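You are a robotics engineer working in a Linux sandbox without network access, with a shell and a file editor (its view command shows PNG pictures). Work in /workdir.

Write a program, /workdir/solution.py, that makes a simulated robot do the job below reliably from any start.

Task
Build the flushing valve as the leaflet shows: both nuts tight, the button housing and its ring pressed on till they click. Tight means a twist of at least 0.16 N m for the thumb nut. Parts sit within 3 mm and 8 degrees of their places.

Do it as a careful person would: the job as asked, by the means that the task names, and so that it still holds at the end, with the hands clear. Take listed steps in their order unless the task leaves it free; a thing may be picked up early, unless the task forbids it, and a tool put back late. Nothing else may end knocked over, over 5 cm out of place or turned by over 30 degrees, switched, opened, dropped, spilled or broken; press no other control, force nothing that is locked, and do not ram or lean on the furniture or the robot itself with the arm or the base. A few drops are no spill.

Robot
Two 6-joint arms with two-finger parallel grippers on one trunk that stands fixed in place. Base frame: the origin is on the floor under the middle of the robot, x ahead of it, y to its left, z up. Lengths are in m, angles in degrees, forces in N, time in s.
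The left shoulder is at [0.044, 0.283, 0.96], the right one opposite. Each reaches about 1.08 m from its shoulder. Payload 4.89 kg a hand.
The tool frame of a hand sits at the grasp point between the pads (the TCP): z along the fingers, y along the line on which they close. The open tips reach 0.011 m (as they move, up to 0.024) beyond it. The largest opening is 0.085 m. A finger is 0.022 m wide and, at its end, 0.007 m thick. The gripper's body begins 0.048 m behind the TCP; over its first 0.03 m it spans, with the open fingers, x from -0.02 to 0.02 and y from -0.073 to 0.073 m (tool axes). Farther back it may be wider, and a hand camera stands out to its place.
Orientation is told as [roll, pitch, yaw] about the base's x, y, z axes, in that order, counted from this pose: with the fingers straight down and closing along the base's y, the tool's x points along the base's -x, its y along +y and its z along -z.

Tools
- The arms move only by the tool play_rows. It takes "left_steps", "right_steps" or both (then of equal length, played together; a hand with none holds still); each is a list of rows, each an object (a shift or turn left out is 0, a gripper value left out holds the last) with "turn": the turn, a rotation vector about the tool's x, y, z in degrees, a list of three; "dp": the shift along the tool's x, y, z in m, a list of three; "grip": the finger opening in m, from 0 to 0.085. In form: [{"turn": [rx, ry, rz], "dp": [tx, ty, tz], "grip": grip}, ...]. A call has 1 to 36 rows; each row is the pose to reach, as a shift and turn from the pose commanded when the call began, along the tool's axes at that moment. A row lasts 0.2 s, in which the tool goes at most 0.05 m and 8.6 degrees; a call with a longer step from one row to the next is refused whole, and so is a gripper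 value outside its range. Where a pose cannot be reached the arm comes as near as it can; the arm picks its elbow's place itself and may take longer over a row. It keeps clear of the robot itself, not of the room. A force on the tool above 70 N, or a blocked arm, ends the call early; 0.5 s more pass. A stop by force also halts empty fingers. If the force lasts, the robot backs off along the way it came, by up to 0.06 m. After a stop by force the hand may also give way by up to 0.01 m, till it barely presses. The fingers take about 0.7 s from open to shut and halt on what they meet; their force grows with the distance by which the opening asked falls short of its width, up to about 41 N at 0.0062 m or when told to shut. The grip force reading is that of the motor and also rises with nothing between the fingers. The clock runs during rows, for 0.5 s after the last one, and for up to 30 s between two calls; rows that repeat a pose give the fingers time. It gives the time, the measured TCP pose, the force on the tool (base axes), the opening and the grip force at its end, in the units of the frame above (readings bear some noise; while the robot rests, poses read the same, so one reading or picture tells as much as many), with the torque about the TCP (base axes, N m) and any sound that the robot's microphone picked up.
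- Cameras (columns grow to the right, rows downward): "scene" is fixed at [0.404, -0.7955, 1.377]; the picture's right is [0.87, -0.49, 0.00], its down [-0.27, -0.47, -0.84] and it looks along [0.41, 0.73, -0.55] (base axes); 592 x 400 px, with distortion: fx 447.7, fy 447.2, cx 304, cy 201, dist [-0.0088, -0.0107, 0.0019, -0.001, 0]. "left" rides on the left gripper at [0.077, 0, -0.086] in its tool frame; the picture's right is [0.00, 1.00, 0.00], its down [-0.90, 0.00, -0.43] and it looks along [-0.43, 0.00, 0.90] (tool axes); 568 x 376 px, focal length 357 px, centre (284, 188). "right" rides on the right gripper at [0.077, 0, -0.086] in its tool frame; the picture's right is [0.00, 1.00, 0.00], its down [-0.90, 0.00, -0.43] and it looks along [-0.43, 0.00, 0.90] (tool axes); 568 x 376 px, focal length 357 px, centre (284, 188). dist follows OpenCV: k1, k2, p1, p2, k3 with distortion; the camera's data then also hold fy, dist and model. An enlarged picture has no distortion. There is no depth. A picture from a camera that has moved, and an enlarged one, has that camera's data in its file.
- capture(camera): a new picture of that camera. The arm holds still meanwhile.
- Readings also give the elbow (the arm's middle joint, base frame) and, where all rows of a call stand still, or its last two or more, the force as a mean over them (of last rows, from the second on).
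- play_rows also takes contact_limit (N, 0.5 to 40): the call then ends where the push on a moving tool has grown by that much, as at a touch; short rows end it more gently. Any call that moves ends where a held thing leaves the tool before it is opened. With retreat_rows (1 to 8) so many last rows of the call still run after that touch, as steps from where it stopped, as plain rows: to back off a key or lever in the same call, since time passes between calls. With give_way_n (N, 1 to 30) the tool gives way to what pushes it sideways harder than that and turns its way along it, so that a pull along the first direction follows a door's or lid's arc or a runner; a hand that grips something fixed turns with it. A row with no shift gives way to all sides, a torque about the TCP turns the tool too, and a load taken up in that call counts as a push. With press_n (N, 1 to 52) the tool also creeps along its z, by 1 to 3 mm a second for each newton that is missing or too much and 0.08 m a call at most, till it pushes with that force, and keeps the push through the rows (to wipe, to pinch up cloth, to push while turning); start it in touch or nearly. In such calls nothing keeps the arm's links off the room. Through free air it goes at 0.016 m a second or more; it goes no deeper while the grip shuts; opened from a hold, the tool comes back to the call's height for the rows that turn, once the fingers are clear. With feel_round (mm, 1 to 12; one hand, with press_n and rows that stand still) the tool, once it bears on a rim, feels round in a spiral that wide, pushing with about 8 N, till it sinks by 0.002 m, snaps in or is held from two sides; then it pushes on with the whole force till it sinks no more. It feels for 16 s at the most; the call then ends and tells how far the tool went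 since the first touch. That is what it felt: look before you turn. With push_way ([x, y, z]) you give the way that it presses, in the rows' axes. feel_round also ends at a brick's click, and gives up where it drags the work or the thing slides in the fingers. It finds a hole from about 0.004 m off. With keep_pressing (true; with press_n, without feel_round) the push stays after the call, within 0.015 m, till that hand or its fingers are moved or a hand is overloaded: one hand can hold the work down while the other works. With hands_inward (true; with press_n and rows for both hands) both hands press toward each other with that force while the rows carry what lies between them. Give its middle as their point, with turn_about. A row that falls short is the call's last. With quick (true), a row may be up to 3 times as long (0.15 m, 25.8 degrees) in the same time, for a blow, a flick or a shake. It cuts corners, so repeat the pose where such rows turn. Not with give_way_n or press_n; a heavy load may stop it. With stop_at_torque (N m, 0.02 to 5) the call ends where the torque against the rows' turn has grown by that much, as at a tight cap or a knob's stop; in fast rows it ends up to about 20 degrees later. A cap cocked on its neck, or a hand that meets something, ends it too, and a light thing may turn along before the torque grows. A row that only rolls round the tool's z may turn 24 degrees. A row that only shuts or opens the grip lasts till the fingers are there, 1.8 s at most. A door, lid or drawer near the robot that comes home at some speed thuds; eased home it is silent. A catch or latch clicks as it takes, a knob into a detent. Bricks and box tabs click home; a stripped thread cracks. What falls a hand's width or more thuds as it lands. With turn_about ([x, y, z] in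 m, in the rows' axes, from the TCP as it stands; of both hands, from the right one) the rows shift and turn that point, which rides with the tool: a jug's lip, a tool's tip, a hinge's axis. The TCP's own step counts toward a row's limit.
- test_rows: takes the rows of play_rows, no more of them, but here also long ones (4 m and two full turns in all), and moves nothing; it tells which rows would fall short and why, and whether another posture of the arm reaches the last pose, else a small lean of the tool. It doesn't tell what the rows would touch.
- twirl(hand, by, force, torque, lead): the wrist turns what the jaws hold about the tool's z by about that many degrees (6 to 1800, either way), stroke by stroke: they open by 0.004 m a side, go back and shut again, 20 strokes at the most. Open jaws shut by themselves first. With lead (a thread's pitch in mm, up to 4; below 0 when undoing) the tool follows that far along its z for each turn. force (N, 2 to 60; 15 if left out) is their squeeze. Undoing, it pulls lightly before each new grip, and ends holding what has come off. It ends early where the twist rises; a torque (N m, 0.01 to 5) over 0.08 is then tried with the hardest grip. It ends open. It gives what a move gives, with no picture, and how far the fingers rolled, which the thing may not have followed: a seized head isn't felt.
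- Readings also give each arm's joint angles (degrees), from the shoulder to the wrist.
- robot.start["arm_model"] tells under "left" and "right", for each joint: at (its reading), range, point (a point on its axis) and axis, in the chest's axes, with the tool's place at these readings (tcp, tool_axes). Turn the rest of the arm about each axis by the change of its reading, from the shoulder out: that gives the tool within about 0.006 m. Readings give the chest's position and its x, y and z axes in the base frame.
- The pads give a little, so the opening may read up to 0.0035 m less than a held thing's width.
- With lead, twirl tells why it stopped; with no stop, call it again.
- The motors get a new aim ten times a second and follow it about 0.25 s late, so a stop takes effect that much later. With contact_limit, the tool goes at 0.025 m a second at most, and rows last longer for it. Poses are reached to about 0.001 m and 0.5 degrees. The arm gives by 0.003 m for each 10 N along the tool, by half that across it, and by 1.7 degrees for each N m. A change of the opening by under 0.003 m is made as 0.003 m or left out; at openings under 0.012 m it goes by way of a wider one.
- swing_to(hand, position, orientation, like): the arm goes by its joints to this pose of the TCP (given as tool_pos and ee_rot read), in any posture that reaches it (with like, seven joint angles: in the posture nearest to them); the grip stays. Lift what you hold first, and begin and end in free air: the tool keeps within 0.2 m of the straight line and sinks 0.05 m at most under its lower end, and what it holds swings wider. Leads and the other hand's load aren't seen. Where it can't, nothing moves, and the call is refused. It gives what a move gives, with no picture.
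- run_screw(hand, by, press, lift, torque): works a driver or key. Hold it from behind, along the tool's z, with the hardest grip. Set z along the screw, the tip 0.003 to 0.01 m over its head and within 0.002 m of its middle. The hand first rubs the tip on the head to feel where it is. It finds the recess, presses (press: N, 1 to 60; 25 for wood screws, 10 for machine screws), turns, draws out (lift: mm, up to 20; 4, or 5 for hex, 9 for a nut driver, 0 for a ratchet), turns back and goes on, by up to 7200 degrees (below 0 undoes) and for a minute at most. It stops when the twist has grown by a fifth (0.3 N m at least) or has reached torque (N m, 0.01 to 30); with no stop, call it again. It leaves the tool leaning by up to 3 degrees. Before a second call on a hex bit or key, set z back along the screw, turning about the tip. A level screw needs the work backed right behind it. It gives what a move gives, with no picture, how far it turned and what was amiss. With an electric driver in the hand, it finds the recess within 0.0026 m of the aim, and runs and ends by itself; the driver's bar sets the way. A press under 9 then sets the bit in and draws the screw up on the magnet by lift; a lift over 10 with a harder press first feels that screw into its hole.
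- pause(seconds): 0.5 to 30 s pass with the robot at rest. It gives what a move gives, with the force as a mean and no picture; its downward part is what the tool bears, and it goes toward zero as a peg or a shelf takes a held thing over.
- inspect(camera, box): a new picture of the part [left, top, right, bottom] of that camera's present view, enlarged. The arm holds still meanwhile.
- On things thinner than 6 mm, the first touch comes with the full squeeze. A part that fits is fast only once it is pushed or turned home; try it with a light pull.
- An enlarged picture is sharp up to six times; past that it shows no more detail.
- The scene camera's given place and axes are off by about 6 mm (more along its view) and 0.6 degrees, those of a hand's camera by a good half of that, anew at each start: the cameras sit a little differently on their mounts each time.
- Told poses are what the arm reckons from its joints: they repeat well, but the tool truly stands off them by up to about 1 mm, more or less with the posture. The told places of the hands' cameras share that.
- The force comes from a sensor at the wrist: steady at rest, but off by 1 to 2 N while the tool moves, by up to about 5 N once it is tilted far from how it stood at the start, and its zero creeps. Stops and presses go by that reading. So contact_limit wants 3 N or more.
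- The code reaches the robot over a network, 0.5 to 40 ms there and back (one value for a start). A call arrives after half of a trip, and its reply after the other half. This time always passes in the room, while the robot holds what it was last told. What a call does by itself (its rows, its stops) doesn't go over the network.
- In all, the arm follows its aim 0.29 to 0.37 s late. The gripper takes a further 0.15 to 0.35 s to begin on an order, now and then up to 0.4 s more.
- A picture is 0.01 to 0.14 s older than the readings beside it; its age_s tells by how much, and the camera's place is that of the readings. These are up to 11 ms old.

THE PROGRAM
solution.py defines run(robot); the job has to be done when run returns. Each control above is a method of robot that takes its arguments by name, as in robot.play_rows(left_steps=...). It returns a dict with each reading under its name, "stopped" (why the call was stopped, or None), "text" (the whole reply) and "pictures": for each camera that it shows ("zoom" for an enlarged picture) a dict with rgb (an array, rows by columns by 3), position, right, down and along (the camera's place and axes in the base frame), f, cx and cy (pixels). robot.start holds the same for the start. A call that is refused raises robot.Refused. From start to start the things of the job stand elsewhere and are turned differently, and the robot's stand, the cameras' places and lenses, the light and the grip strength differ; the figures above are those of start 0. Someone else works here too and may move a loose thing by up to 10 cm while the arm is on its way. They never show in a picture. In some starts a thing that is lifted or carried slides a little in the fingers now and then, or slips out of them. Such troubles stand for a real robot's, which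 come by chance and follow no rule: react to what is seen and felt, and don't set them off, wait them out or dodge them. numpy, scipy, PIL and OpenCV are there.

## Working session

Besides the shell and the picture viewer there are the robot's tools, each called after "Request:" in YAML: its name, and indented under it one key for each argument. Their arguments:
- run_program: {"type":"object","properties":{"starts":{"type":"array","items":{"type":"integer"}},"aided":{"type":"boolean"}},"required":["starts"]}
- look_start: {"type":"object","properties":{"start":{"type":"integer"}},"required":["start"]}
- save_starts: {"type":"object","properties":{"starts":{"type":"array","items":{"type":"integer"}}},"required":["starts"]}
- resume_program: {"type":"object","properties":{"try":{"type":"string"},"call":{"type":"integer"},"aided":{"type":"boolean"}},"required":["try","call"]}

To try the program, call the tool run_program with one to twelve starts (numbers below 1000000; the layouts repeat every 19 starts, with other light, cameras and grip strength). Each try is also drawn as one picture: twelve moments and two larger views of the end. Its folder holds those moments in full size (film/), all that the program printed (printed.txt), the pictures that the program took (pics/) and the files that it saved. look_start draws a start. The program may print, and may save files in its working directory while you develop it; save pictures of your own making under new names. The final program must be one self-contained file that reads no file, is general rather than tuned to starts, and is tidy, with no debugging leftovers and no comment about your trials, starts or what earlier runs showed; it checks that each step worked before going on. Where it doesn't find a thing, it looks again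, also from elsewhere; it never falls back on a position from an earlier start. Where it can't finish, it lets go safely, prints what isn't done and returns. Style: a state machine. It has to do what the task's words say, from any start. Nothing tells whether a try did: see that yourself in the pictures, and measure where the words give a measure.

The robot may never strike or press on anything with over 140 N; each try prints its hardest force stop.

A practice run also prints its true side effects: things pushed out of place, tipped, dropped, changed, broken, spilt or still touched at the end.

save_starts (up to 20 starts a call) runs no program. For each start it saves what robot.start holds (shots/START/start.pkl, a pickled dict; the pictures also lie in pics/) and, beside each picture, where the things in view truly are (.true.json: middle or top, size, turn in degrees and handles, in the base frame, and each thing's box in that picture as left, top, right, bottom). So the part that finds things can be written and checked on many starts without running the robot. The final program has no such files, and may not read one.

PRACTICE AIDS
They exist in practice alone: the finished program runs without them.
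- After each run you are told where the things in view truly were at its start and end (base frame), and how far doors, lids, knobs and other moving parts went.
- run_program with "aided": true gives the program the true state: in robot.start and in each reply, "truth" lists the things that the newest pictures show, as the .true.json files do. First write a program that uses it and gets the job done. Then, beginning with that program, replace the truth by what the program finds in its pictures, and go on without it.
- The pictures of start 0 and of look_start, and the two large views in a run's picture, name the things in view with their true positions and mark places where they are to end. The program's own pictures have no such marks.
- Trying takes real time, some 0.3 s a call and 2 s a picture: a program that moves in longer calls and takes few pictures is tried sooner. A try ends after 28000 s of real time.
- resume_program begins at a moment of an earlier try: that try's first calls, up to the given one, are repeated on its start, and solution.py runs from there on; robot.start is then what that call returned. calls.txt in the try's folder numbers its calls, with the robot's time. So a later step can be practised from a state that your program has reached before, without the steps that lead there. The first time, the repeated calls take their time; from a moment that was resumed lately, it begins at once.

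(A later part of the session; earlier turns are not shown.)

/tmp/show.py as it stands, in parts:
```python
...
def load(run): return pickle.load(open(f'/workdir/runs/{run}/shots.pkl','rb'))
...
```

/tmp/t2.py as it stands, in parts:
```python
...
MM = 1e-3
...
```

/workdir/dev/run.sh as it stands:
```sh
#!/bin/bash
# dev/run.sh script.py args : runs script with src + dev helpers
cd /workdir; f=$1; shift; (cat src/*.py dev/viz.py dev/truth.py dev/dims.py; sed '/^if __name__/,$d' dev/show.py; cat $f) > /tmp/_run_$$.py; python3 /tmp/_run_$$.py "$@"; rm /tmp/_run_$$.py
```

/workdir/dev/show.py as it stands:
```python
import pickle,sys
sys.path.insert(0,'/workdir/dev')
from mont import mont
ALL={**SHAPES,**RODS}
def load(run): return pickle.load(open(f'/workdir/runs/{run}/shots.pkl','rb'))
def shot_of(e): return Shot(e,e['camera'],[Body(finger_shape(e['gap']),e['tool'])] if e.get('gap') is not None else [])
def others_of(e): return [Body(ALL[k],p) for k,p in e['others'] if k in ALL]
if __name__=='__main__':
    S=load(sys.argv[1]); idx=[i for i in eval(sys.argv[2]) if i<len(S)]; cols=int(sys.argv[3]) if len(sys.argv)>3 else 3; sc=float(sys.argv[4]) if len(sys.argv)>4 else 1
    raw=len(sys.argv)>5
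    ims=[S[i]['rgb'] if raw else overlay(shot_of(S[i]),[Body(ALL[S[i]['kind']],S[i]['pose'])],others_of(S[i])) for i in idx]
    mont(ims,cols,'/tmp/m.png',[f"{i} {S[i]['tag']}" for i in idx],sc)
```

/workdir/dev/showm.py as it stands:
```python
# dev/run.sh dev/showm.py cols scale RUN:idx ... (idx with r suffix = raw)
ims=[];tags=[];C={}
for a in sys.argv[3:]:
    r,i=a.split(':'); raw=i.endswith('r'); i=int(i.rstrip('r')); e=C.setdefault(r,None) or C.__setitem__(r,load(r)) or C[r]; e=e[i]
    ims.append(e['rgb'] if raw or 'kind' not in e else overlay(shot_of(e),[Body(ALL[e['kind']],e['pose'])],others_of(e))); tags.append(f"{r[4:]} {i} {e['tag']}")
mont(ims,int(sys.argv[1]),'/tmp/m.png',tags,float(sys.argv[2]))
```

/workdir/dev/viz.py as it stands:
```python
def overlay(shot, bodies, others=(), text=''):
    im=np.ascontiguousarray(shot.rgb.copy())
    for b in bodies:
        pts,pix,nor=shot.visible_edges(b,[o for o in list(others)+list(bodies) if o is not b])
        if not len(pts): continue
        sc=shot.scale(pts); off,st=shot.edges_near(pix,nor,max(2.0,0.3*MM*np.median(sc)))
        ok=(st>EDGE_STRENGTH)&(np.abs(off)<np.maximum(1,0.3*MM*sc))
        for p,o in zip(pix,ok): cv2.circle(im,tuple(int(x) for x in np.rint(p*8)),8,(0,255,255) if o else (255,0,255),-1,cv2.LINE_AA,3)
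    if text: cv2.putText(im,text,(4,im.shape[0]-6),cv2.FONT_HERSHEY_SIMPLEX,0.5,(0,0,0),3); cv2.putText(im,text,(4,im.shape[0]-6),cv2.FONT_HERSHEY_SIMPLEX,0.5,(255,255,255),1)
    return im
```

View /tmp/m.png

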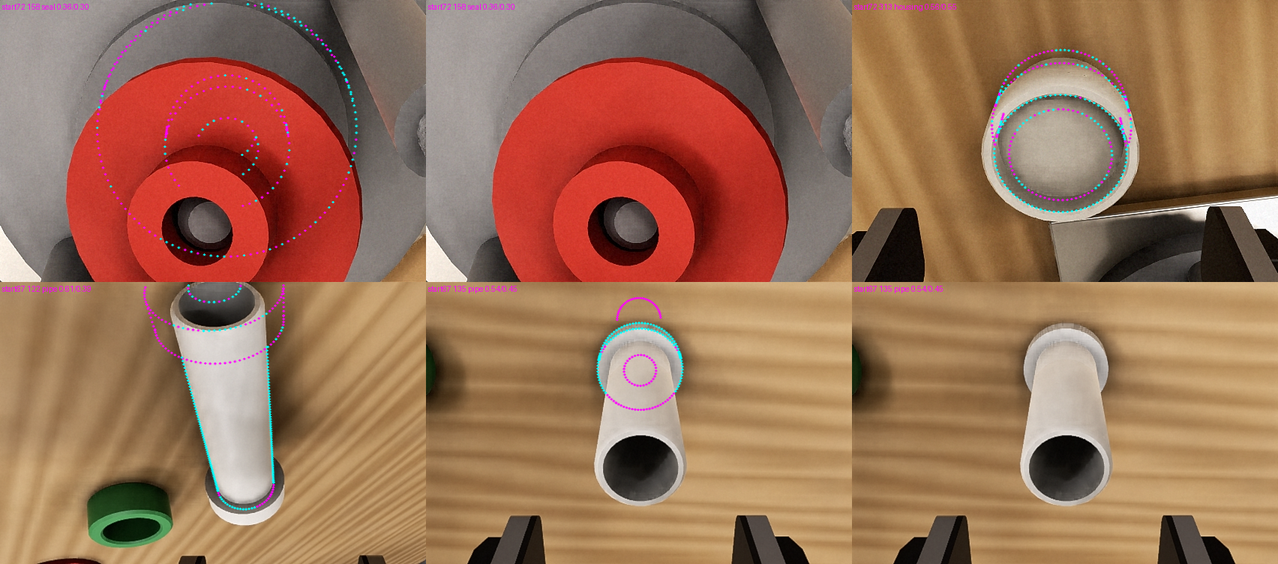

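Request:
run_program:
  starts: [75,76,77,78,79,80,81,82,83,84,85,86]

```text
start 75: the program ran to its end; ended at 3002 s after 1851 calls; force stops 0; side effects: none; picture: runs/041_start75/film.png
truly, at the start (base frame, m): flushing valve base middle [0.914, -0.045, 0.819], turned 9.0 degrees; valve seal middle [0.684, 0.057, 0.747], turned 136.0 degrees; overflow pipe middle [0.766, 0.078, 0.796], turned 91.0 degrees; large float middle [0.906, 0.13, 0.757], turned -67.0 degrees; small float middle [0.771, -0.002, 0.75], turned -55.0 degrees; valve bridge middle [0.916, -0.338, 0.745], turned 89.0 degrees; large button middle [0.813, -0.329, 0.752], turned 128.0 degrees; small button middle [0.709, -0.112, 0.752], turned 42.0 degrees; thumb nut middle [0.877, -0.435, 0.748], turned -170.0 degrees; thumb nut middle [0.821, -0.242, 0.748], turned 166.0 degrees; button housing middle [0.69, -0.26, 0.758], turned 69.0 degrees; button ring middle [0.675, -0.439, 0.747], turned -41.0 degrees
truly, at the end (base frame, m): flushing valve base middle [0.796, -0.124, 0.819], turned 16.0 degrees; valve seal middle [0.796, -0.124, 0.777], turned 75.0 degrees; overflow pipe middle [0.796, -0.124, 0.84], turned 62.0 degrees; large float middle [0.796, -0.124, 0.813], turned -99.0 degrees; small float middle [0.795, -0.124, 0.84], turned -71.0 degrees; valve bridge middle [0.797, -0.124, 0.88], turned -164.0 degrees; large button middle [0.97, -0.181, 0.752], turned 22.0 degrees; small button middle [0.797, -0.125, 0.919], turned 12.0 degrees; thumb nut middle [0.753, -0.136, 0.893], turned 168.0 degrees; thumb nut middle [0.839, -0.112, 0.893], turned 57.0 degrees; button housing middle [0.797, -0.124, 0.903], turned 90.0 degrees; button ring middle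 [0.675, -0.439, 0.747], turned -41.0 degrees
insert: the large button caught on its way in
insert: the large button caught on its way in
insert: the large button does not go in
insert: the large button caught on its way in
insert: the large button caught on its way in
insert: the large button does not go in
insert: the large button caught on its way in
insert: the large button caught on its way in
insert: the large button does not go in
insert: the large button caught on its way in
insert: the large button caught on its way in
insert: the large button does not go in
insert: the large button caught on its way in
insert: the large button caught on its way in
insert: the large button does not go in
insert: the large button caught on its way in
insert: the large button caught on its way in
insert: the large button does not go in
pick: the large button is not where it was
insert: the large button caught on its way in
insert: the large button caught on its way in
insert: the large button does not go in
insert: the large button caught on its way in
insert: the large button caught on its way in
insert: the large button does not go in
insert: the large button caught on its way in
insert: the large button caught on its way in
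insert: the large button does not go in
insert: the large button caught on its way in
insert: the large button caught on its way in
insert: the large button does not go in
insert: the large button caught on its way in
insert: the large button caught on its way in
insert: the large button does not go in
insert: the large button caught on its way in
insert: the large button caught on its way in
insert: the large button does not go in
insert: the large button caught on its way in
insert: the large button caught on its way in
insert: the large button does not go in
insert: the large button caught on its way in
insert: the large button caught on its way in
insert: the large button does not go in
set_down: the right arm was stopped: stopped in row 8 (right hand): the held thing left the tool; the commanded pose is now the measured one
plan: no hand gets at what is needed next
plan: no hand gets at what is needed next
Not done: large button, ring

start 76: the program ran to its end; ended at 1064 s after 551 calls; force stops 0; side effects: none; picture: runs/041_start76/film.png
truly, at the start (base frame, m): flushing valve base middle [0.895, 0.195, 0.819], turned -33.0 degrees; valve seal middle [0.688, 0.178, 0.747], turned 80.0 degrees; overflow pipe middle [0.689, 0.082, 0.796], turned -177.0 degrees; large float middle [0.85, 0.042, 0.757], turned -159.0 degrees; small float middle [0.685, -0.115, 0.75], turned -19.0 degrees; valve bridge middle [0.815, -0.15, 0.745], turned -40.0 degrees; large button middle [0.701, -0.204, 0.752], turned -161.0 degrees; small button middle [0.724, -0.351, 0.752], turned 109.0 degrees; thumb nut middle [0.884, -0.039, 0.748], turned -146.0 degrees; thumb nut middle [0.648, -0.18, 0.748], turned -72.0 degrees; button housing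 middle [0.826, -0.31, 0.758], turned 152.0 degrees; button ring middle [0.81, -0.427, 0.747], turned -167.0 degrees
truly, at the end (base frame, m): flushing valve base middle [0.744, 0.031, 0.819], turned 27.0 degrees; valve seal middle [0.744, 0.031, 0.777], turned -3.0 degrees; overflow pipe middle [0.744, 0.031, 0.84], turned 168.0 degrees; large float middle [0.744, 0.031, 0.813], turned -179.0 degrees; small float middle [0.744, 0.031, 0.84], turned -7.0 degrees; valve bridge middle [0.743, 0.031, 0.88], turned 27.0 degrees; large button middle [0.735, 0.027, 0.923], turned 28.0 degrees; small button middle [0.753, 0.036, 0.923], turned 28.0 degrees; thumb nut middle [0.784, 0.052, 0.893], turned 170.0 degrees; thumb nut middle [0.704, 0.011, 0.893], turned -112.0 degrees; button housing middle [0.743, 0.031, 0.903], turned 175.0 degrees; button ring middle [0.743, 0.031, 0.919], turned -154.0 degrees

start 77: the program ran to its end; ended at 1046 s after 516 calls; force stops 0; side effects: none; picture: runs/041_start77/film.png
truly, at the start (base frame, m): flushing valve base middle [0.811, -0.158, 0.819], turned 103.0 degrees; valve seal middle [0.913, 0.127, 0.747], turned -48.0 degrees; overflow pipe middle [0.649, 0.034, 0.796], turned 62.0 degrees; large float middle [0.779, 0.091, 0.757], turned -138.0 degrees; small float middle [0.898, -0.025, 0.75], turned 41.0 degrees; valve bridge middle [0.908, -0.344, 0.745], turned 143.0 degrees; large button middle [0.929, -0.126, 0.752], turned 41.0 degrees; small button middle [0.643, -0.448, 0.752], turned -37.0 degrees; thumb nut middle [0.803, -0.303, 0.748], turned 67.0 degrees; thumb nut middle [0.76, -0.024, 0.748], turned -74.0 degrees; button housing middle [0.66, -0.556, 0.758], turned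 -88.0 degrees; button ring middle [0.723, -0.406, 0.747], turned 168.0 degrees
truly, at the end (base frame, m): flushing valve base middle [0.811, -0.16, 0.819], turned 103.0 degrees; valve seal middle [0.811, -0.159, 0.777], turned -97.0 degrees; overflow pipe middle [0.811, -0.159, 0.841], turned 15.0 degrees; large float middle [0.811, -0.159, 0.813], turned 163.0 degrees; small float middle [0.811, -0.158, 0.84], turned -7.0 degrees; valve bridge middle [0.811, -0.16, 0.88], turned 103.0 degrees; large button middle [0.81, -0.152, 0.923], turned -77.0 degrees; small button middle [0.814, -0.172, 0.923], turned -77.0 degrees; thumb nut middle [0.801, -0.116, 0.893], turned 156.0 degrees; thumb nut middle [0.821, -0.203, 0.893], turned 146.0 degrees; button housing middle [0.811, -0.16, 0.903], turned -90.0 degrees; button ring middle [0.811, -0.16, 0.919], turned 151.0 degrees

start 78: the program ran to its end; ended at 1256 s after 662 calls; force stops 0; side effects: none; picture: runs/041_start78/film.png
truly, at the start (base frame, m): flushing valve base middle [0.946, -0.035, 0.819], turned 95.0 degrees; valve seal middle [0.677, -0.052, 0.747], turned 172.0 degrees; overflow pipe middle [0.692, 0.05, 0.796], turned -40.0 degrees; large float middle [0.904, 0.127, 0.757], turned 49.0 degrees; small float middle [0.756, 0.292, 0.75], turned -40.0 degrees; valve bridge middle [0.776, -0.208, 0.745], turned -53.0 degrees; large button middle [0.808, -0.01, 0.752], turned 148.0 degrees; small button middle [0.775, -0.464, 0.752], turned -157.0 degrees; thumb nut middle [0.748, -0.378, 0.748], turned 88.0 degrees; thumb nut middle [0.681, -0.208, 0.748], turned 44.0 degrees; button housing middle [0.666, -0.347, 0.758], turned 47.0 degrees; button ring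 middle [0.868, -0.398, 0.747], turned 57.0 degrees
truly, at the end (base frame, m): flushing valve base middle [0.839, -0.168, 0.819], turned 65.0 degrees; valve seal middle [0.839, -0.167, 0.777], turned 174.0 degrees; overflow pipe middle [0.839, -0.168, 0.84], turned -65.0 degrees; large float middle [0.838, -0.169, 0.813], turned 35.0 degrees; small float middle [0.838, -0.168, 0.84], turned -36.0 degrees; valve bridge middle [0.84, -0.168, 0.88], turned 65.0 degrees; large button middle [0.837, -0.175, 0.923], turned 65.0 degrees; small button middle [0.845, -0.157, 0.923], turned 65.0 degrees; thumb nut middle [0.82, -0.209, 0.893], turned 113.0 degrees; thumb nut middle [0.858, -0.127, 0.893], turned 55.0 degrees; button housing middle [0.84, -0.168, 0.903], turned 65.0 degrees; button ring middle [0.84, -0.168, 0.919], turned 62.0 degrees
set_down: the right arm was stopped: stopped in row 14 (right hand): the held thing left the tool; the commanded pose is now the measured one
insert: the large button caught on its way in

start 79: the program ran to its end; ended at 1176 s after 641 calls; force stops 0; side effects: none; picture: runs/041_start79/film.png
truly, at the start (base frame, m): flushing valve base middle [0.822, -0.119, 0.819], turned 113.0 degrees; valve seal middle [0.858, 0.015, 0.747], turned -92.0 degrees; overflow pipe middle [0.95, 0.048, 0.796], turned 100.0 degrees; large float middle [0.855, 0.132, 0.757], turned -138.0 degrees; small float middle [0.692, 0.138, 0.75], turned 162.0 degrees; valve bridge middle [0.972, -0.211, 0.745], turned 81.0 degrees; large button middle [0.685, -0.161, 0.752], turned 10.0 degrees; small button middle [0.977, -0.4, 0.752], turned -128.0 degrees; thumb nut middle [0.787, -0.362, 0.748], turned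 140.0 degrees; thumb nut middle [0.653, -0.392, 0.748], turned 6.0 degrees; button housing middle [0.966, -0.088, 0.758], turned -113.0 degrees; button ring middle [0.878, -0.391, 0.747], turned -113.0 degrees
truly, at the end (base frame, m): flushing valve base middle [0.822, -0.118, 0.819], turned 112.0 degrees; valve seal middle [0.822, -0.119, 0.777], turned -66.0 degrees; overflow pipe middle [0.822, -0.118, 0.84], turned 103.0 degrees; large float middle [0.822, -0.118, 0.813], turned 171.0 degrees; small float middle [0.821, -0.118, 0.84], turned 112.0 degrees; valve bridge middle [0.822, -0.119, 0.88], turned -68.0 degrees; large button middle [0.819, -0.111, 0.923], turned -68.0 degrees; small button middle [0.827, -0.129, 0.923], turned -68.0 degrees; thumb nut middle [0.805, -0.077, 0.893], turned -165.0 degrees; thumb nut middle [0.839, -0.16, 0.893], turned 78.0 degrees; button housing middle [0.822, -0.119, 0.903], turned -137.0 degrees; button ring middle [0.822, -0.119, 0.919], turned -106.0 degrees
aim: the right arm was stopped: stopped in row 4 (right hand): the held thing left the tool; the commanded pose is now the measured one

start 80: the program ran to its end; ended at 1056 s after 534 calls; force stops 0; side effects: none; picture: runs/041_start80/film.png
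truly, at the start (base frame, m): flushing valve base middle [0.944, -0.123, 0.819], turned 152.0 degrees; valve seal middle [0.884, 0.117, 0.747], turned 175.0 degrees; overflow pipe middle [0.735, -0.193, 0.796], turned -109.0 degrees; large float middle [0.728, 0.182, 0.757], turned -172.0 degrees; small float middle [0.767, 0.049, 0.75], turned -45.0 degrees; valve bridge middle [0.912, -0.444, 0.745], turned 169.0 degrees; large button middle [0.905, -0.324, 0.752], turned -119.0 degrees; small button middle [0.96, -0.345, 0.752], turned -11.0 degrees; thumb nut middle [0.671, -0.089, 0.748], turned 152.0 degrees; thumb nut middle [0.743, -0.127, 0.748], turned -104.0 degrees; button housing middle [0.672, -0.372, 0.758], turned 119.0 degrees; button ring middle [0.819, -0.53, 0.747], turned 6.0 degrees
truly, at the end (base frame, m): flushing valve base middle [0.752, -0.014, 0.819], turned 157.0 degrees; valve seal middle [0.752, -0.014, 0.777], turned -146.0 degrees; overflow pipe middle [0.752, -0.014, 0.84], turned -102.0 degrees; large float middle [0.752, -0.015, 0.813], turned 179.0 degrees; small float middle [0.752, -0.014, 0.84], turned -50.0 degrees; valve bridge middle [0.753, -0.015, 0.88], turned 157.0 degrees; large button middle [0.745, -0.012, 0.923], turned -23.0 degrees; small button middle [0.764, -0.02, 0.923], turned -24.0 degrees; thumb nut middle [0.711, 0.004, 0.893], turned 48.0 degrees; thumb nut middle [0.793, -0.032, 0.893], turned -59.0 degrees; button housing middle [0.753, -0.015, 0.903], turned 150.0 degrees; button ring middle [0.753, -0.015, 0.919], turned -2.0 degrees

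start 81: the program ran to its end; ended at 961 s after 486 calls; force stops 0; side effects: none; picture: runs/041_start81/film.png
truly, at the start (base frame, m): flushing valve base middle [0.905, -0.267, 0.819], turned -99.0 degrees; valve seal middle [0.637, -0.034, 0.747], turned 122.0 degrees; overflow pipe middle [0.729, 0.113, 0.796], turned -155.0 degrees; large float middle [0.922, -0.053, 0.757], turned 0.0 degrees; small float middle [0.681, 0.193, 0.75], turned 172.0 degrees; valve bridge middle [0.755, -0.059, 0.745], turned 84.0 degrees; large button middle [0.711, -0.164, 0.752], turned 96.0 degrees; small button middle [0.669, -0.347, 0.752], turned -71.0 degrees; thumb nut middle [0.825, -0.034, 0.748], turned -144.0 degrees; thumb nut middle [0.737, -0.214, 0.748], turned 97.0 degrees; button housing middle [0.688, -0.469, 0.758], turned -178.0 degrees; button ring middle [0.894, -0.413, 0.747], turned -66.0 degrees
truly, at the end (base frame, m): flushing valve base middle [0.85, -0.259, 0.819], turned -126.0 degrees; valve seal middle [0.851, -0.258, 0.777], turned 115.0 degrees; overflow pipe middle [0.85, -0.259, 0.84], turned 169.0 degrees; large float middle [0.849, -0.259, 0.813], turned 9.0 degrees; small float middle [0.85, -0.259, 0.84], turned 151.0 degrees; valve bridge middle [0.85, -0.258, 0.88], turned 54.0 degrees; large button middle [0.846, -0.265, 0.923], turned 54.0 degrees; small button middle [0.858, -0.248, 0.923], turned 54.0 degrees; thumb nut middle [0.877, -0.222, 0.893], turned -157.0 degrees; thumb nut middle [0.824, -0.295, 0.893], turned 127.0 degrees; button housing middle [0.85, -0.258, 0.903], turned -154.0 degrees; button ring middle [0.85, -0.258, 0.919], turned -57.0 degrees

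start 82: the program ran to its end; ended at 1197 s after 618 calls; force stops 0; side effects: none; picture: runs/041_start82/film.png
truly, at the start (base frame, m): flushing valve base middle [0.83, -0.088, 0.819], turned 6.0 degrees; valve seal middle [0.697, 0.353, 0.747], turned -159.0 degrees; overflow pipe middle [0.689, -0.013, 0.796], turned -118.0 degrees; large float middle [0.754, 0.191, 0.757], turned -133.0 degrees; small float middle [0.72, 0.078, 0.75], turned -116.0 degrees; valve bridge middle [0.937, -0.335, 0.745], turned -38.0 degrees; large button middle [0.98, 0.041, 0.752], turned 136.0 degrees; small button middle [0.698, -0.114, 0.752], turned -83.0 degrees; thumb nut middle [0.841, 0.138, 0.748], turned -74.0 degrees; thumb nut middle [0.862, -0.228, 0.748], turned 119.0 degrees; button housing middle [0.766, -0.38, 0.758], turned -113.0 degrees; button ring middle [0.699, -0.217, 0.747], turned 90.0 degrees
truly, at the end (base frame, m): flushing valve base middle [0.752, -0.019, 0.819], turned -11.0 degrees; valve seal middle [0.752, -0.019, 0.777], turned 140.0 degrees; overflow pipe middle [0.752, -0.019, 0.84], turned -129.0 degrees; large float middle [0.752, -0.019, 0.813], turned -143.0 degrees; small float middle [0.752, -0.019, 0.84], turned -51.0 degrees; valve bridge middle [0.752, -0.018, 0.88], turned -11.0 degrees; large button middle [0.744, -0.017, 0.923], turned -11.0 degrees; small button middle [0.764, -0.021, 0.923], turned -12.0 degrees; thumb nut middle [0.796, -0.028, 0.893], turned -121.0 degrees; thumb nut middle [0.708, -0.01, 0.893], turned 56.0 degrees; button housing middle [0.752, -0.018, 0.903], turned -79.0 degrees; button ring middle [0.752, -0.018, 0.919], turned 94.0 degrees
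pick: the large button is not where it was

start 83: the program ran to its end; ended at 1211 s after 614 calls; force stops 0; side effects: none; picture: runs/041_start83/film.png
truly, at the start (base frame, m): flushing valve base middle [0.902, -0.069, 0.819], turned -33.0 degrees; valve seal middle [0.706, 0.366, 0.747], turned -127.0 degrees; overflow pipe middle [0.925, 0.1, 0.796], turned -167.0 degrees; large float middle [0.74, 0.172, 0.757], turned -68.0 degrees; small float middle [0.74, 0.028, 0.75], turned 84.0 degrees; valve bridge middle [0.872, -0.234, 0.745], turned -83.0 degrees; large button middle [0.824, 0.191, 0.752], turned -134.0 degrees; small button middle [0.689, -0.183, 0.752], turned -127.0 degrees; thumb nut middle [0.791, 0.095, 0.748], turned -16.0 degrees; thumb nut middle [0.781, -0.111, 0.748], turned -70.0 degrees; button housing middle [0.769, -0.173, 0.758], turned 80.0 degrees; button ring middle [0.748, -0.34, 0.747], turned 7.0 degrees
truly, at the end (base frame, m): flushing valve base middle [0.757, -0.026, 0.819], turned -45.0 degrees; valve seal middle [0.757, -0.026, 0.777], turned -133.0 degrees; overflow pipe middle [0.757, -0.026, 0.841], turned 160.0 degrees; large float middle [0.756, -0.026, 0.813], turned -92.0 degrees; small float middle [0.757, -0.026, 0.84], turned 62.0 degrees; valve bridge middle [0.758, -0.026, 0.88], turned -45.0 degrees; large button middle [0.751, -0.021, 0.923], turned -44.0 degrees; small button middle [0.766, -0.033, 0.923], turned -44.0 degrees; thumb nut middle [0.789, -0.058, 0.893], turned -101.0 degrees; thumb nut middle [0.725, 0.006, 0.893], turned 178.0 degrees; button housing middle [0.758, -0.026, 0.903], turned 50.0 degrees; button ring middle [0.758, -0.026, 0.919],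 turned 11.0 degrees

start 84: the program ran to its end; ended at 1225 s after 669 calls; force stops 0; side effects: none; picture: runs/041_start84/film.png
truly, at the start (base frame, m): flushing valve base middle [0.887, 0.035, 0.819], turned 98.0 degrees; valve seal middle [0.707, 0.129, 0.747], turned -40.0 degrees; overflow pipe middle [0.966, 0.299, 0.796], turned 64.0 degrees; large float middle [0.856, 0.163, 0.757], turned -125.0 degrees; small float middle [0.741, 0.471, 0.75], turned 96.0 degrees; valve bridge middle [0.959, -0.16, 0.745], turned 36.0 degrees; large button middle [0.841, -0.122, 0.752], turned -148.0 degrees; small button middle [0.736, -0.028, 0.752], turned 30.0 degrees; thumb nut middle [0.716, -0.081, 0.748], turned 173.0 degrees; thumb nut middle [0.743, -0.204, 0.748], turned 102.0 degrees; button housing middle [0.834, -0.277, 0.758], turned 115.0 degrees; button ring middle [0.713, -0.324, 0.747], turned 104.0 degrees
truly, at the end (base frame, m): flushing valve base middle [0.745, 0.019, 0.819], turned 117.0 degrees; valve seal middle [0.745, 0.019, 0.777], turned -47.0 degrees; overflow pipe middle [0.745, 0.018, 0.84], turned 31.0 degrees; large float middle [0.744, 0.018, 0.813], turned -139.0 degrees; small float middle [0.745, 0.018, 0.84], turned 48.0 degrees; valve bridge middle [0.746, 0.019, 0.88], turned -63.0 degrees; large button middle [0.742, 0.026, 0.923], turned -63.0 degrees; small button middle [0.751, 0.009, 0.923], turned -63.0 degrees; thumb nut middle [0.766, -0.021, 0.893], turned -140.0 degrees; thumb nut middle [0.725, 0.059, 0.893], turned 146.0 degrees; button housing middle [0.746, 0.019, 0.903], turned -174.0 degrees; button ring middle [0.746, 0.019, 0.919], turned 116.0 degrees

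start 85: the program ran to its end; ended at 1313 s after 1104 calls; force stops 0; side effects: none; picture: runs/041_start85/film.png
truly, at the start (base frame, m): flushing valve base middle [0.862, -0.182, 0.819], turned 79.0 degrees; valve seal middle [0.728, 0.146, 0.747], turned -68.0 degrees; overflow pipe middle [1.015, 0.043, 0.796], turned -30.0 degrees; large float middle [0.702, -0.172, 0.757], turned -133.0 degrees; small float middle [0.706, -0.044, 0.75], turned 17.0 degrees; valve bridge middle [0.954, -0.356, 0.745], turned 70.0 degrees; large button middle [0.752, 0.038, 0.752], turned -8.0 degrees; small button middle [0.876, -0.537, 0.752], turned 151.0 degrees; thumb nut middle [0.852, -0.005, 0.748], turned 78.0 degrees; thumb nut middle [0.643, -0.345, 0.748], turned -154.0 degrees; button housing middle [0.728, -0.415, 0.758], turned -107.0 degrees; button ring middle [0.753, -0.317, 0.747], turned 137.0 degrees
truly, at the end (base frame, m): flushing valve base middle [0.841, -0.176, 0.819], turned 69.0 degrees; valve seal middle [0.841, -0.176, 0.777], turned -81.0 degrees; overflow pipe middle [1.064, 0.155, 0.758], turned -36.0 degrees; large float middle [0.702, -0.172, 0.757], turned -133.0 degrees; small float middle [0.706, -0.044, 0.75], turned 17.0 degrees; valve bridge middle [0.954, -0.356, 0.745], turned 70.0 degrees; large button middle [0.752, 0.038, 0.752], turned -8.0 degrees; small button middle [0.876, -0.537, 0.752], turned 151.0 degrees; thumb nut middle [0.852, -0.005, 0.748], turned 78.0 degrees; thumb nut middle [0.643, -0.345, 0.748], turned -154.0 degrees; button housing middle [0.728, -0.415, 0.758], turned -107.0 degrees; button ring middle [0.753, -0.317, 0.747], turned 137.0 degrees
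set_down: the left arm was stopped: stopped in row 9 (left hand): the held thing left the tool; the commanded pose is now the measured one
plan: no hand gets at what is needed next
plan: no hand gets at what is needed next
plan: no hand gets at what is needed next
plan: no hand gets at what is needed next
plan: no hand gets at what is needed next
plan: no hand gets at what is needed next
plan: no hand gets at what is needed next
plan: no hand gets at what is needed next
plan: no hand gets at what is needed next
plan: no hand gets at what is needed next
plan: no hand gets at what is needed next
plan: no hand gets at what is needed next
plan: no hand gets at what is needed next
plan: no hand gets at what is needed next
plan: no hand gets at what is needed next
plan: no hand gets at what is needed next
plan: no hand gets at what is needed next
plan: no hand gets at what is needed next
Not done: pipe, large float, small float, bridge, nut, nut, housing, small button, large button, ring

start 86: the program ran to its end; ended at 978 s after 523 calls; force stops 0; side effects: none; picture: runs/041_start86/film.png
truly, at the start (base frame, m): flushing valve base middle [0.71, -0.13, 0.819], turned -134.0 degrees; valve seal middle [0.867, 0.055, 0.747], turned -75.0 degrees; overflow pipe middle [1.007, 0.096, 0.796], turned 30.0 degrees; large float middle [0.714, 0.136, 0.757], turned -176.0 degrees; small float middle [0.889, 0.162, 0.75], turned 140.0 degrees; valve bridge middle [0.876, -0.092, 0.745], turned 10.0 degrees; large button middle [0.677, 0.056, 0.752], turned 22.0 degrees; small button middle [0.912, -0.203, 0.752], turned -81.0 degrees; thumb nut middle [0.862, -0.169, 0.748], turned -97.0 degrees; thumb nut middle [0.729, -0.391, 0.748],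 turned 93.0 degrees; button housing middle [0.792, -0.455, 0.758], turned 133.0 degrees; button ring middle [0.753, -0.295, 0.747], turned -87.0 degrees
truly, at the end (base frame, m): flushing valve base middle [0.708, -0.13, 0.819], turned -123.0 degrees; valve seal middle [0.707, -0.13, 0.777], turned -112.0 degrees; overflow pipe middle [0.708, -0.131, 0.84], turned 42.0 degrees; large float middle [0.707, -0.131, 0.813], turned -167.0 degrees; small float middle [0.707, -0.13, 0.84], turned 136.0 degrees; valve bridge middle [0.708, -0.131, 0.88], turned 57.0 degrees; large button middle [0.704, -0.137, 0.923], turned 60.0 degrees; small button middle [0.715, -0.12, 0.923], turned 60.0 degrees; thumb nut middle [0.732, -0.092, 0.893], turned -102.0 degrees; thumb nut middle [0.683, -0.168, 0.893], turned 104.0 degrees; button housing middle [0.708, -0.131, 0.903], turned 160.0 degrees; button ring middle [0.708, -0.131, 0.919], turned -90.0 degrees
```

```bash
cd /workdir; grep -n "small button" runs/041_start75/log.txt | grep -v "fit" | head; grep -n "CHECK small button" runs/041_start75/log.txt; n=$(grep -n "PICK small button" runs/041_start75/log.txt | tail -1 | cut -d: -f1); sed -n "$n,$((n+62))p" runs/041_start75/log.txt | cut -c1-190
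```

```text
282:[ 894.6 #418]     -> PICK ('small button', 'right', 0) None 0.0s
283:[ 894.6 #418] PICK small button right
288:[ 908.7 #429] AIM small button right
294:[ 912.9 #434] INSERT small button right
298:[ 920.8 #440] CHECK small button right
298:[ 920.8 #440] CHECK small button right
[ 894.6 #418] PICK small button right
[ 900.9 #421]     fit121 small button sup 0.95 c 0.93 d [ 6.1 -3.5 -0.3] r [ 0.1 -0.   8.3] at [ 699.3 -120.8  739.7]
[ 903.3 #424]     fit122 small button sup 0.98 c 0.97 d [ 0.6 -0.7 -1.3] r [ 0.1 -0.   0. ] at [ 699.5 -121.1  739.4]
[ 907.2 #428]     grip 15.6 of 15.4 force 43.1
[ 908.7 #429]     grip 15.6 of 15.4 force 42.4
[ 908.7 #429] AIM small button right
[ 912.9 #431]     grip 15.6 of 15.4 force 42.5
[ 912.9 #432]     fit123 small button sup 0.98 c 0.95 d [ 0.7 -0.8 -0.2] r [-0.1 -0.   0.6] at [ 843.8 -173.   938.1]
[ 912.9 #432]     in hand change [-0.97  0.4   0.22] [ 0.  -0.1 -0.6] bias [-0.9 -0.   1.3]
[ 912.9 #433]     fit124 ? sup 0.93 c 0.88 d [-0.1  0.7 -0.3] r [0.3 0.1 6.2] at [ 832.3 -138.4  740.4]
[ 912.9 #434]     fit125 housing sup 0.89 c 0.84 d [ 0.2 -0.6 -0.2] r [ 0.  0. -0.] at [ 833.9 -139.5  885.5]
[ 912.9 #434] INSERT small button right
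[ 920.8 #440]     grip 15.6 of 15.4 force 42.4
[ 920.8 #440]     over seat -0.33  F [-0.7 -1.4  4.7]
[ 920.8 #440]     over seat -0.33  F [-0.7 -1.4  4.7]
[ 920.8 #440] CHECK small button right
[ 925.5 #445]     fit126 ? sup 0.78 c 0.77 d [ 0.2 -0.6  1. ] r [-0.   0.2 19.9] at [ 832.4 -139.   741.7]
[ 925.5 #445]     fit127 ? sup 0.78 c 0.77 d [-0.   0.   0.1] r [-0.  0. -0.] at [ 832.4 -139.   741.8]
[ 925.5 #446]     fit128 small button sup 1.00 c 0.96 d [-1.1  1.5  0.4] r [ 0.  -0.1 -0.6] at [ 833.3 -138.7  912.1]
[ 925.5 #446]     seated off [0.56 0.3  0.  ]
[ 925.5 #446] PLAN 
[ 925.5 #446]     -> PICK ('large button', 'right', 0) None 0.0s
[ 925.5 #446] PICK large button right
[ 935.9 #450]     fit129 large button sup 0.98 c 0.95 d [ 2.6 -1.1 -0. ] r [0.  0.  7.9] at [ 807.4 -321.6  740. ]
[ 938.3 #453]     fit130 large button sup 0.97 c 0.95 d [-0.7  0.6 -1.6] r [-0.1  0.1 -0.6] at [ 806.9 -321.2  739. ]
[ 942.8 #457]     grip 40.0 of 39.8 force 43.2
[ 944.2 #458]     grip 40.0 of 39.8 force 43.2
[ 944.2 #458] AIM large button right
[ 950.7 #461]     grip 40.0 of 39.8 force 42.9
[ 950.7 #462]     fit131 large button sup 0.90 c 0.83 d [-1.6 -0.6 -0.5] r [ 0.5 -1.8  0.5] at [ 862.  -130.2  950.8]
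[ 950.7 #462]     in hand change [ 1.71 -0.1   0.53] [ 0.1 -1.8 -0.5] bias [-1.1  0.   1.6]
[ 950.7 #463]     fit132 ? sup 0.90 c 0.82 d [-0.3  0.2 -0.4] r [0.2 0.1 6. ] at [ 832.2 -139.   740.3]
[ 950.7 #464]     fit133 housing sup 0.91 c 0.87 d [ 0.3 -0.1 -0.2] r [-0.  0.  0.] at [ 833.8 -139.6  885.5]
[ 950.7 #464] INSERT large button right
[ 958.5 #470]     play_rows {'contact_limit': 5} stopped= the force on the tool changed by as much as was asked; the commanded p [] F [0.5, -0.2, 1.8] T [0.05, 0.05, -0.01] z [0.8299, -0.141
[ 958.5 #470]     grip 40.0 of 39.8 force 42.6
[ 958.5 #470]     over seat 9.91  F [ 0.5 -0.2  1.8]
[ 975.7 #471]     play_rows {'press_n': 8, 'feel_round': 2} stopped= None [] F [-2.5, -6.4, 8.9] T [0.1, -0.03, 0.02] z [0.8301, -0.1405, 0.9549]  gap 0.04
[ 978.7 #472]     play_rows {'press_n': 3} stopped= None [] F [-0.1, -4.4, 3.1] T [0.07, -0.09, -0.03] z [0.8301, -0.14, 0.9553]  gap 0.04
[ 978.7 #472]     grip 40.0 of 39.8 force 43.2
[ 978.7 #472]     over seat 8.22  F [-0.1 -4.4  3.1]
[ 978.7 #472] AIM large button right
[ 981.2 #474]     grip 40.0 of 39.8 force 42.4
[ 981.2 #475]     fit134 large button sup 0.94 c 0.87 d [-0.2 -0.2  0.8] r [ 0.3 -1.  -0.1] at [ 863.3 -127.3  951.6]
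[ 981.2 #475]     in hand change [-0.21 -0.08 -0.13] [-0.  -1.   0.1] bias [-1.1  0.   1.6]
[ 981.2 #476]     fit135 ? sup 0.91 c 0.90 d [-0.2 -0.2 -0.5] r [0.1 0.2 6.1] at [ 832.  -139.3  740.2]
[ 981.2 #477]     fit136 housing sup 0.88 c 0.79 d [ 0.6  0.1 -0. ] r [-0.  0.  0.] at [ 833.9 -139.7  885.7]
[ 981.2 #477] INSERT large button right
[ 989.1 #483]     play_rows {'contact_limit': 5} stopped= the force on the tool changed by as much as was asked; the commanded p [] F [-0.9, -0.3, 0.2] T [0.0, -0.08, 0.01] z [0.8278, -0.141
[ 989.1 #483]     grip 40.0 of 39.8 force 42.8
[ 989.1 #483]     over seat 17.44  F [-0.9 -0.3  0.2]
[ 989.1 #483]     over seat 17.44  F [-0.9 -0.3  0.2]
[ 989.1 #483] AIM large button right
[ 991.5 #485]     grip 40.0 of 39.8 force 42.9
[ 991.5 #486]     fit137 large button sup 0.96 c 0.91 d [-0.5 -0.1  0.9] r [ 0.1 -0.2  0. ] at [ 864.2 -129.7  952. ]
[ 991.5 #486]     in hand change [-0.03  0.02 -0.02] [-0.1 -0.2 -0. ] bias [-1.1  0.   1.6]
[ 991.5 #487]     fit138 ? sup 0.90 c 0.88 d [ 0.2  0.  -0.6] r [0.1 0.2 6. ] at [ 832.1 -139.3  740.1]
[ 991.5 #488]     fit139 housing sup 0.85 c 0.77 d [ 0.5  0.1 -0.1] r [-0.  0. -0.] at [ 834.  -139.7  885.6]
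[ 991.5 #488] INSERT large button right
[ 999.2 #494]     play_rows {'contact_limit': 5} stopped= the force on the tool changed by as much as was asked; the commanded p [] F [-0.9, -2.1, 0.2] T [0.15, -0.02, -0.03] z [0.8291, -0.1
[ 999.2 #494]     grip 40.0 of 39.8 force 42.9
[ 999.2 #494]     over seat 17.64  F [-0.9 -2.1  0.2]
[ 999.2 #494]     over seat 17.64  F [-0.9 -2.1  0.2]
```

```bash
cd /workdir && dev/run.sh dev/showm.py 3 0.8 041_start75:128r 041_start75:131 041_start75:133 041_start75:136 041_start75:139 041_start75:135r; grep -h "INSERT large button" -A6 runs/03[3789]*/log.txt runs/04*/log.txt | grep -c "feel_round"; for d in runs/03[3789]* runs/04*; do awk -v d=$d '/INSERT large button/{f=1;next} f&&/over seat/{printf "%s ", $(NF>7?5:5); exit}' <(sed 's/\[ */[/' $d/log.txt); done; echo
```

```text
34
0.07 7.43 0.19 -0.88 -0.20 9.41 0.16 9.16 -0.25 7.95 -0.03 -0.22 7.95 0.39 -1.14 -0.22 0.65 -0.00 0.33 8.05 8.92 0.08 -0.02 -0.15 7.71 -0.14 0.17 -0.07 -0.46 8.83 0.08 0.07 0.15 7.97 9.48 0.15 0.15 0.08 -0.14 -0.45 8.54 0.13 9.32 -0.57 0.23 0.31 0.17 -0.15 -0.04 -0.71 0.08 8.31 9.91 -0.10 0.16 9.91 10.45 9.57 -0.04 0.13 0.68 -1.12 0.06 
```

View /tmp/m.png

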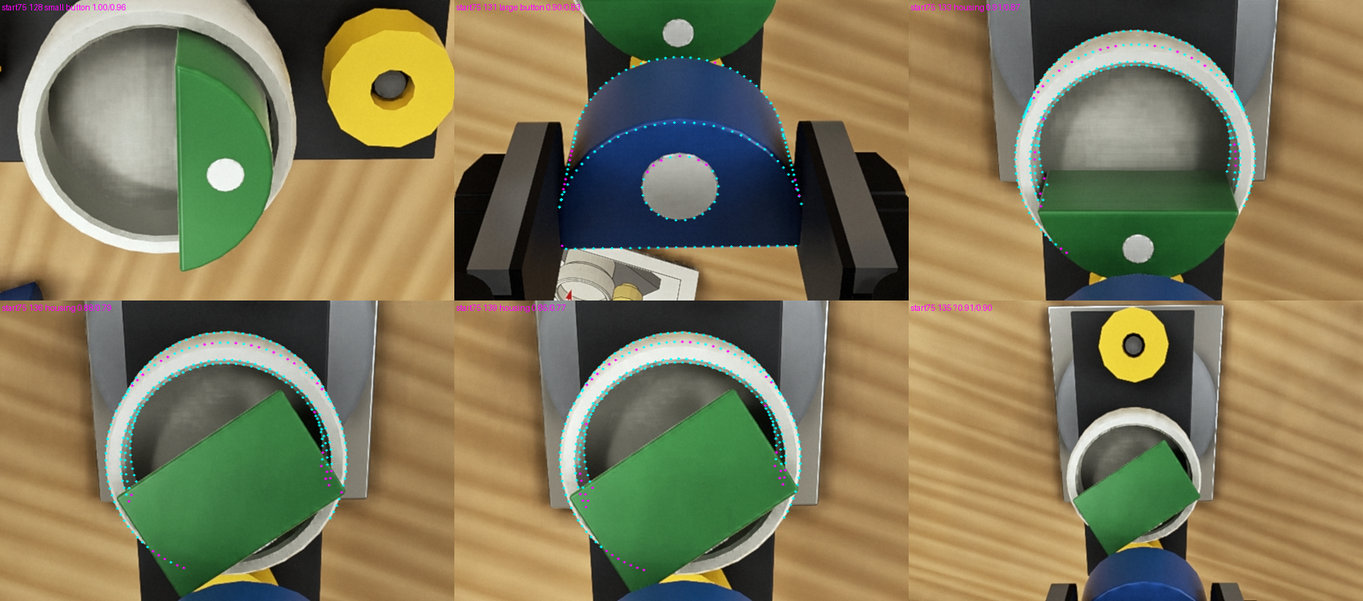

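```bash
cd /workdir && cat > /tmp/a.py <<'E'
import glob,os,re
def vec(s,key): return np.array(eval(re.search(key+r' (\[[^\]]*\])',s).group(1)))
for d in sorted(glob.glob('/workdir/runs/03[3789]*')+glob.glob('/workdir/runs/04*')):
    r=os.path.basename(d); L=open(d+'/log.txt').read().split('\n')
    i=next((i for i,l in enumerate(L) if 'INSERT large button' in l),None)
    if i is None: continue
    S=load(r)
    nb=int(re.search(r'fit(\d+)',next(l for l in L[i::-1] if re.search(r'fit\d+ \?',l))).group(1)); B=S[nb]['pose'][:3,:3]
    nh=int(re.search(r'fit(\d+)',next(l for l in L[i::-1] if re.search(r'fit\d+ large',l))).group(1)); T=S[nh]['tool'][:3,:3]
    ch=next(l for l in L[i::-1] if 'in hand change' in l).split('change')[1]
    j=next(j for j in range(i+1,len(L)) if re.search(r'\] (CHECK|AIM|  SETBACK)',L[j]))
    seg=L[i:j]; o=[float(l.split('over seat')[1].split()[0]) for l in seg if 'over seat' in l]
    fr=[l for l in seg if 'play_rows' in l]
    s=f"{r[:3]}_{r[9:]:3} camx {T[:,0]@B[:,0]:+.0f} {o[0]:5.1f}>{o[-1]:5.1f} {re.sub(' +',' ',ch)}"
    if len(fr)>=3:
        s+=f" moved {np.round((vec(fr[-1],' z')-vec(fr[0],' z'))@B/MM,1)[:2]} F {np.round(vec(fr[1],' F')@B,1)} T0 {np.round(vec(fr[0],' T')@B,2)[:2]}"
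        print(s)
    else: print(s) if '-v' in sys.argv else None
E
dev/run.sh /tmp/a.py -v | sort -k4,4 -n | cut -c1-200 | awk 'NR%2==0 || /moved/'
```

```text
Traceback (most recent call last):
  File "/tmp/_run_12691.py", line 2053, in <module>
    nb=int(re.search(r'fit(\d+)',next(l for l in L[i::-1] if re.search(r'fit\d+ \?',l))).group(1)); B=S[nb]['pose'][:3,:3]
                                 ~~~~^^^^^^^^^^^^^^^^^^^^^^^^^^^^^^^^^^^^^^^^^^^^^^^^^^
StopIteration
```

```bash
cd /workdir && sed -i "s/^    S=load(r)$/    if not any('fit' in l and ' ? ' in l for l in L[:i]): continue\n    S=load(r)/" /tmp/a.py && dev/run.sh /tmp/a.py -v > /tmp/o.txt; grep moved /tmp/o.txt | cut -c1-200; grep -v moved /tmp/o.txt | awk 'NR%3==0' | cut -c1-120
```

```text
037_29  camx -1   8.0> -0.0  [-0.08 0.85 0.48] [ 0. 0.3 -0.4] bias [-0.5 -0. 0.6] moved [-1.2 -0.5] F [ 4.5 -2.8  5.1] T0 [-0.   -0.13]
037_32  camx +1   8.0> -0.1  [0.08 0.47 0.22] [ 0. -0.4 0.5] bias [-0.6 -0. 0.8] moved [1.4 0.1] F [-4.4 -2.3  7.8] T0 [0.01 0.08]
038_42  camx +1   8.1> -0.5  [-0.06 0.26 0.46] [0. 0. 0.1] bias [-0.5 0. 0.7] moved [-0.3 -0.3] F [0.4 0.2 1.4] T0 [0.06 0.08]
038_43  camx -1   8.9> -0.5  [-0.28 -0.41 0.81] [-0.2 1.2 0.1] bias [-0.3 0. 0.4] moved [ 1.  -0.8] F [ 0.2 -0.3  1.3] T0 [0.03 0.09]
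038_47  camx -1   7.7>  0.2  [ 0.14 0.07 -0.02] [-0.1 -0.1 -0.3] bias [-0.7 0. 1. ] moved [-0.5  0.8] F [ 1.   0.7 10.1] T0 [-0.16  0.  ]
038_52  camx +1   8.8> -0.5  [-0.54 0.36 0.61] [0. 1.4 0.4] bias [-0.5 -0. 0.8] moved [-0.3 -0.4] F [-0.4 -0.6  0.9] T0 [ 0.06 -0.04]
039_55  camx +1   8.0> -0.3  [-0.02 -0.37 0.76] [ 0. 1.6 -0.2] bias [-0.6 0. 0.8] moved [ 0.4 -0.6] F [-0.2  0.2  1.4] T0 [0.01 0.13]
039_57  camx +1   9.5> -0.0  [-0.33 -0.35 0.52] [ 0. 1. -0.1] bias [-1. 0. 1.5] moved [-1.   0.5] F [-1.2 -3.1 10.1] T0 [0.06 0.07]
040_63  camx -1   8.5>  0.3  [0.21 0.2 0.14] [-0.1 -0.2 0. ] bias [-0.8 -0. 1.2] moved [-0.3 -1.1] F [1.5 2.5 7.4] T0 [-0.14  0.01]
040_65  camx +1   9.3>  0.2  [-0.42 -0.15 0.01] [-0. -0. 0.] bias [-0.8 -0. 1.3] moved [-0.6 -1. ] F [0.4 6.1 8.6] T0 [0.07 0.08]
040_74  camx +1   8.3> -0.0  [0.04 0.37 0.17] [-0. 1.7 0.1] bias [-0.4 -0. 0.5] moved [-0.9 -0.8] F [ 0.4 -0.2  2.9] T0 [0.05 0.01]
041_75  camx -1   9.9>  8.2  [ 1.71 -0.1 0.53] [ 0.1 -1.8 -0.5] bias [-1.1 0. 1.6] moved [0.5 0.9] F [-4.3 -5.3  8.9] T0 [0.06 0.03]
041_78  camx +1   9.9>  8.3  [-1.16 -0.59 0.45] [-0.1 0.5 -0.4] bias [-0.9 0. 1.3] moved [-0.8  1.2] F [-2.  -1.5  8.5] T0 [ 0.04 -0.19]
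041_79  camx -1  10.4>  0.3  [-0.1 0.01 0.09] [-0. -0.1 0. ] bias [-0.5 -0. 0.7] moved [-0.8 -0. ] F [0.1 0.2 1.9] T0 [ 0.06 -0.08]
041_80  camx +1   9.6>  0.1  [0.15 0.04 0.21] [ 0. -0.7 -0.1] bias [-0.8 -0. 1.2] moved [-0.4 -0.1] F [-0.1 -0.6  0.7] T0 [ 0.06 -0.01]
037_31  camx -1  -0.2> -0.2  [-0.15 0.48 0.4 ] [ 0. 0. -0.1] bias [-0.5 -0. 0.7]
037_38  camx -1  -0.2> -0.2  [-0.05 -0.24 0.35] [ 0.1 -0. 0.2] bias [-0.2 -0. 0.3]
037_41  camx -1   0.3>  0.3  [0.03 0.24 0.12] [ 0.1 -0. -0.2] bias [-0.5 -0. 0.7]
038_46  camx +1  -0.1> -0.1  [ 0.15 0.12 -0.06] [ 0. 0.5 -0. ] bias [-0.7 0. 1. ]
038_50  camx -1  -0.1> -0.1  [ 0.08 -0.06 0.06] [-0.1 -0.1 0.4] bias [-0.4 -0. 0.5]
039_53  camx -1   0.1>  0.1  [ 0.19 -0.03 0.02] [0.1 0.1 0.4] bias [-0.7 -0. 1. ]
039_59  camx +1   0.1>  0.1  [-0.03 0.04 0.09] [ 0. -0.5 -0.2] bias [-0.6 0. 0.9]
039_62  camx -1  -0.5> -0.5  [-0.15 0.08 1. ] [-0.1 1.4 0.8] bias [-0.7 0. 0.9]
040_67  camx -1   0.2>  0.2  [ 0.27 -0.52 -0.01] [-0. -0. 0.1] bias [-0.7 -0. 0.9]
040_70  camx -1  -0.1> -0.1  [-0.14 0.78 0.32] [-0. -0. -0.5] bias [-0.4 0. 0.5]
040_73  camx -1   0.1>  0.1  [0.24 0.33 0.31] [0. 0. 0.2] bias [-0.4 -0. 0.6]
041_81  camx -1  -0.0> -0.0  [ 0.11 -0.12 0.12] [ 0.1 -0. -0.2] bias [-0.6 0. 0.8]
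041_84  camx +1  -1.1> -1.1  [-0.08 0.01 0.11] [-0.1 0. -0. ] bias [-0.8 0. 1.1]
```

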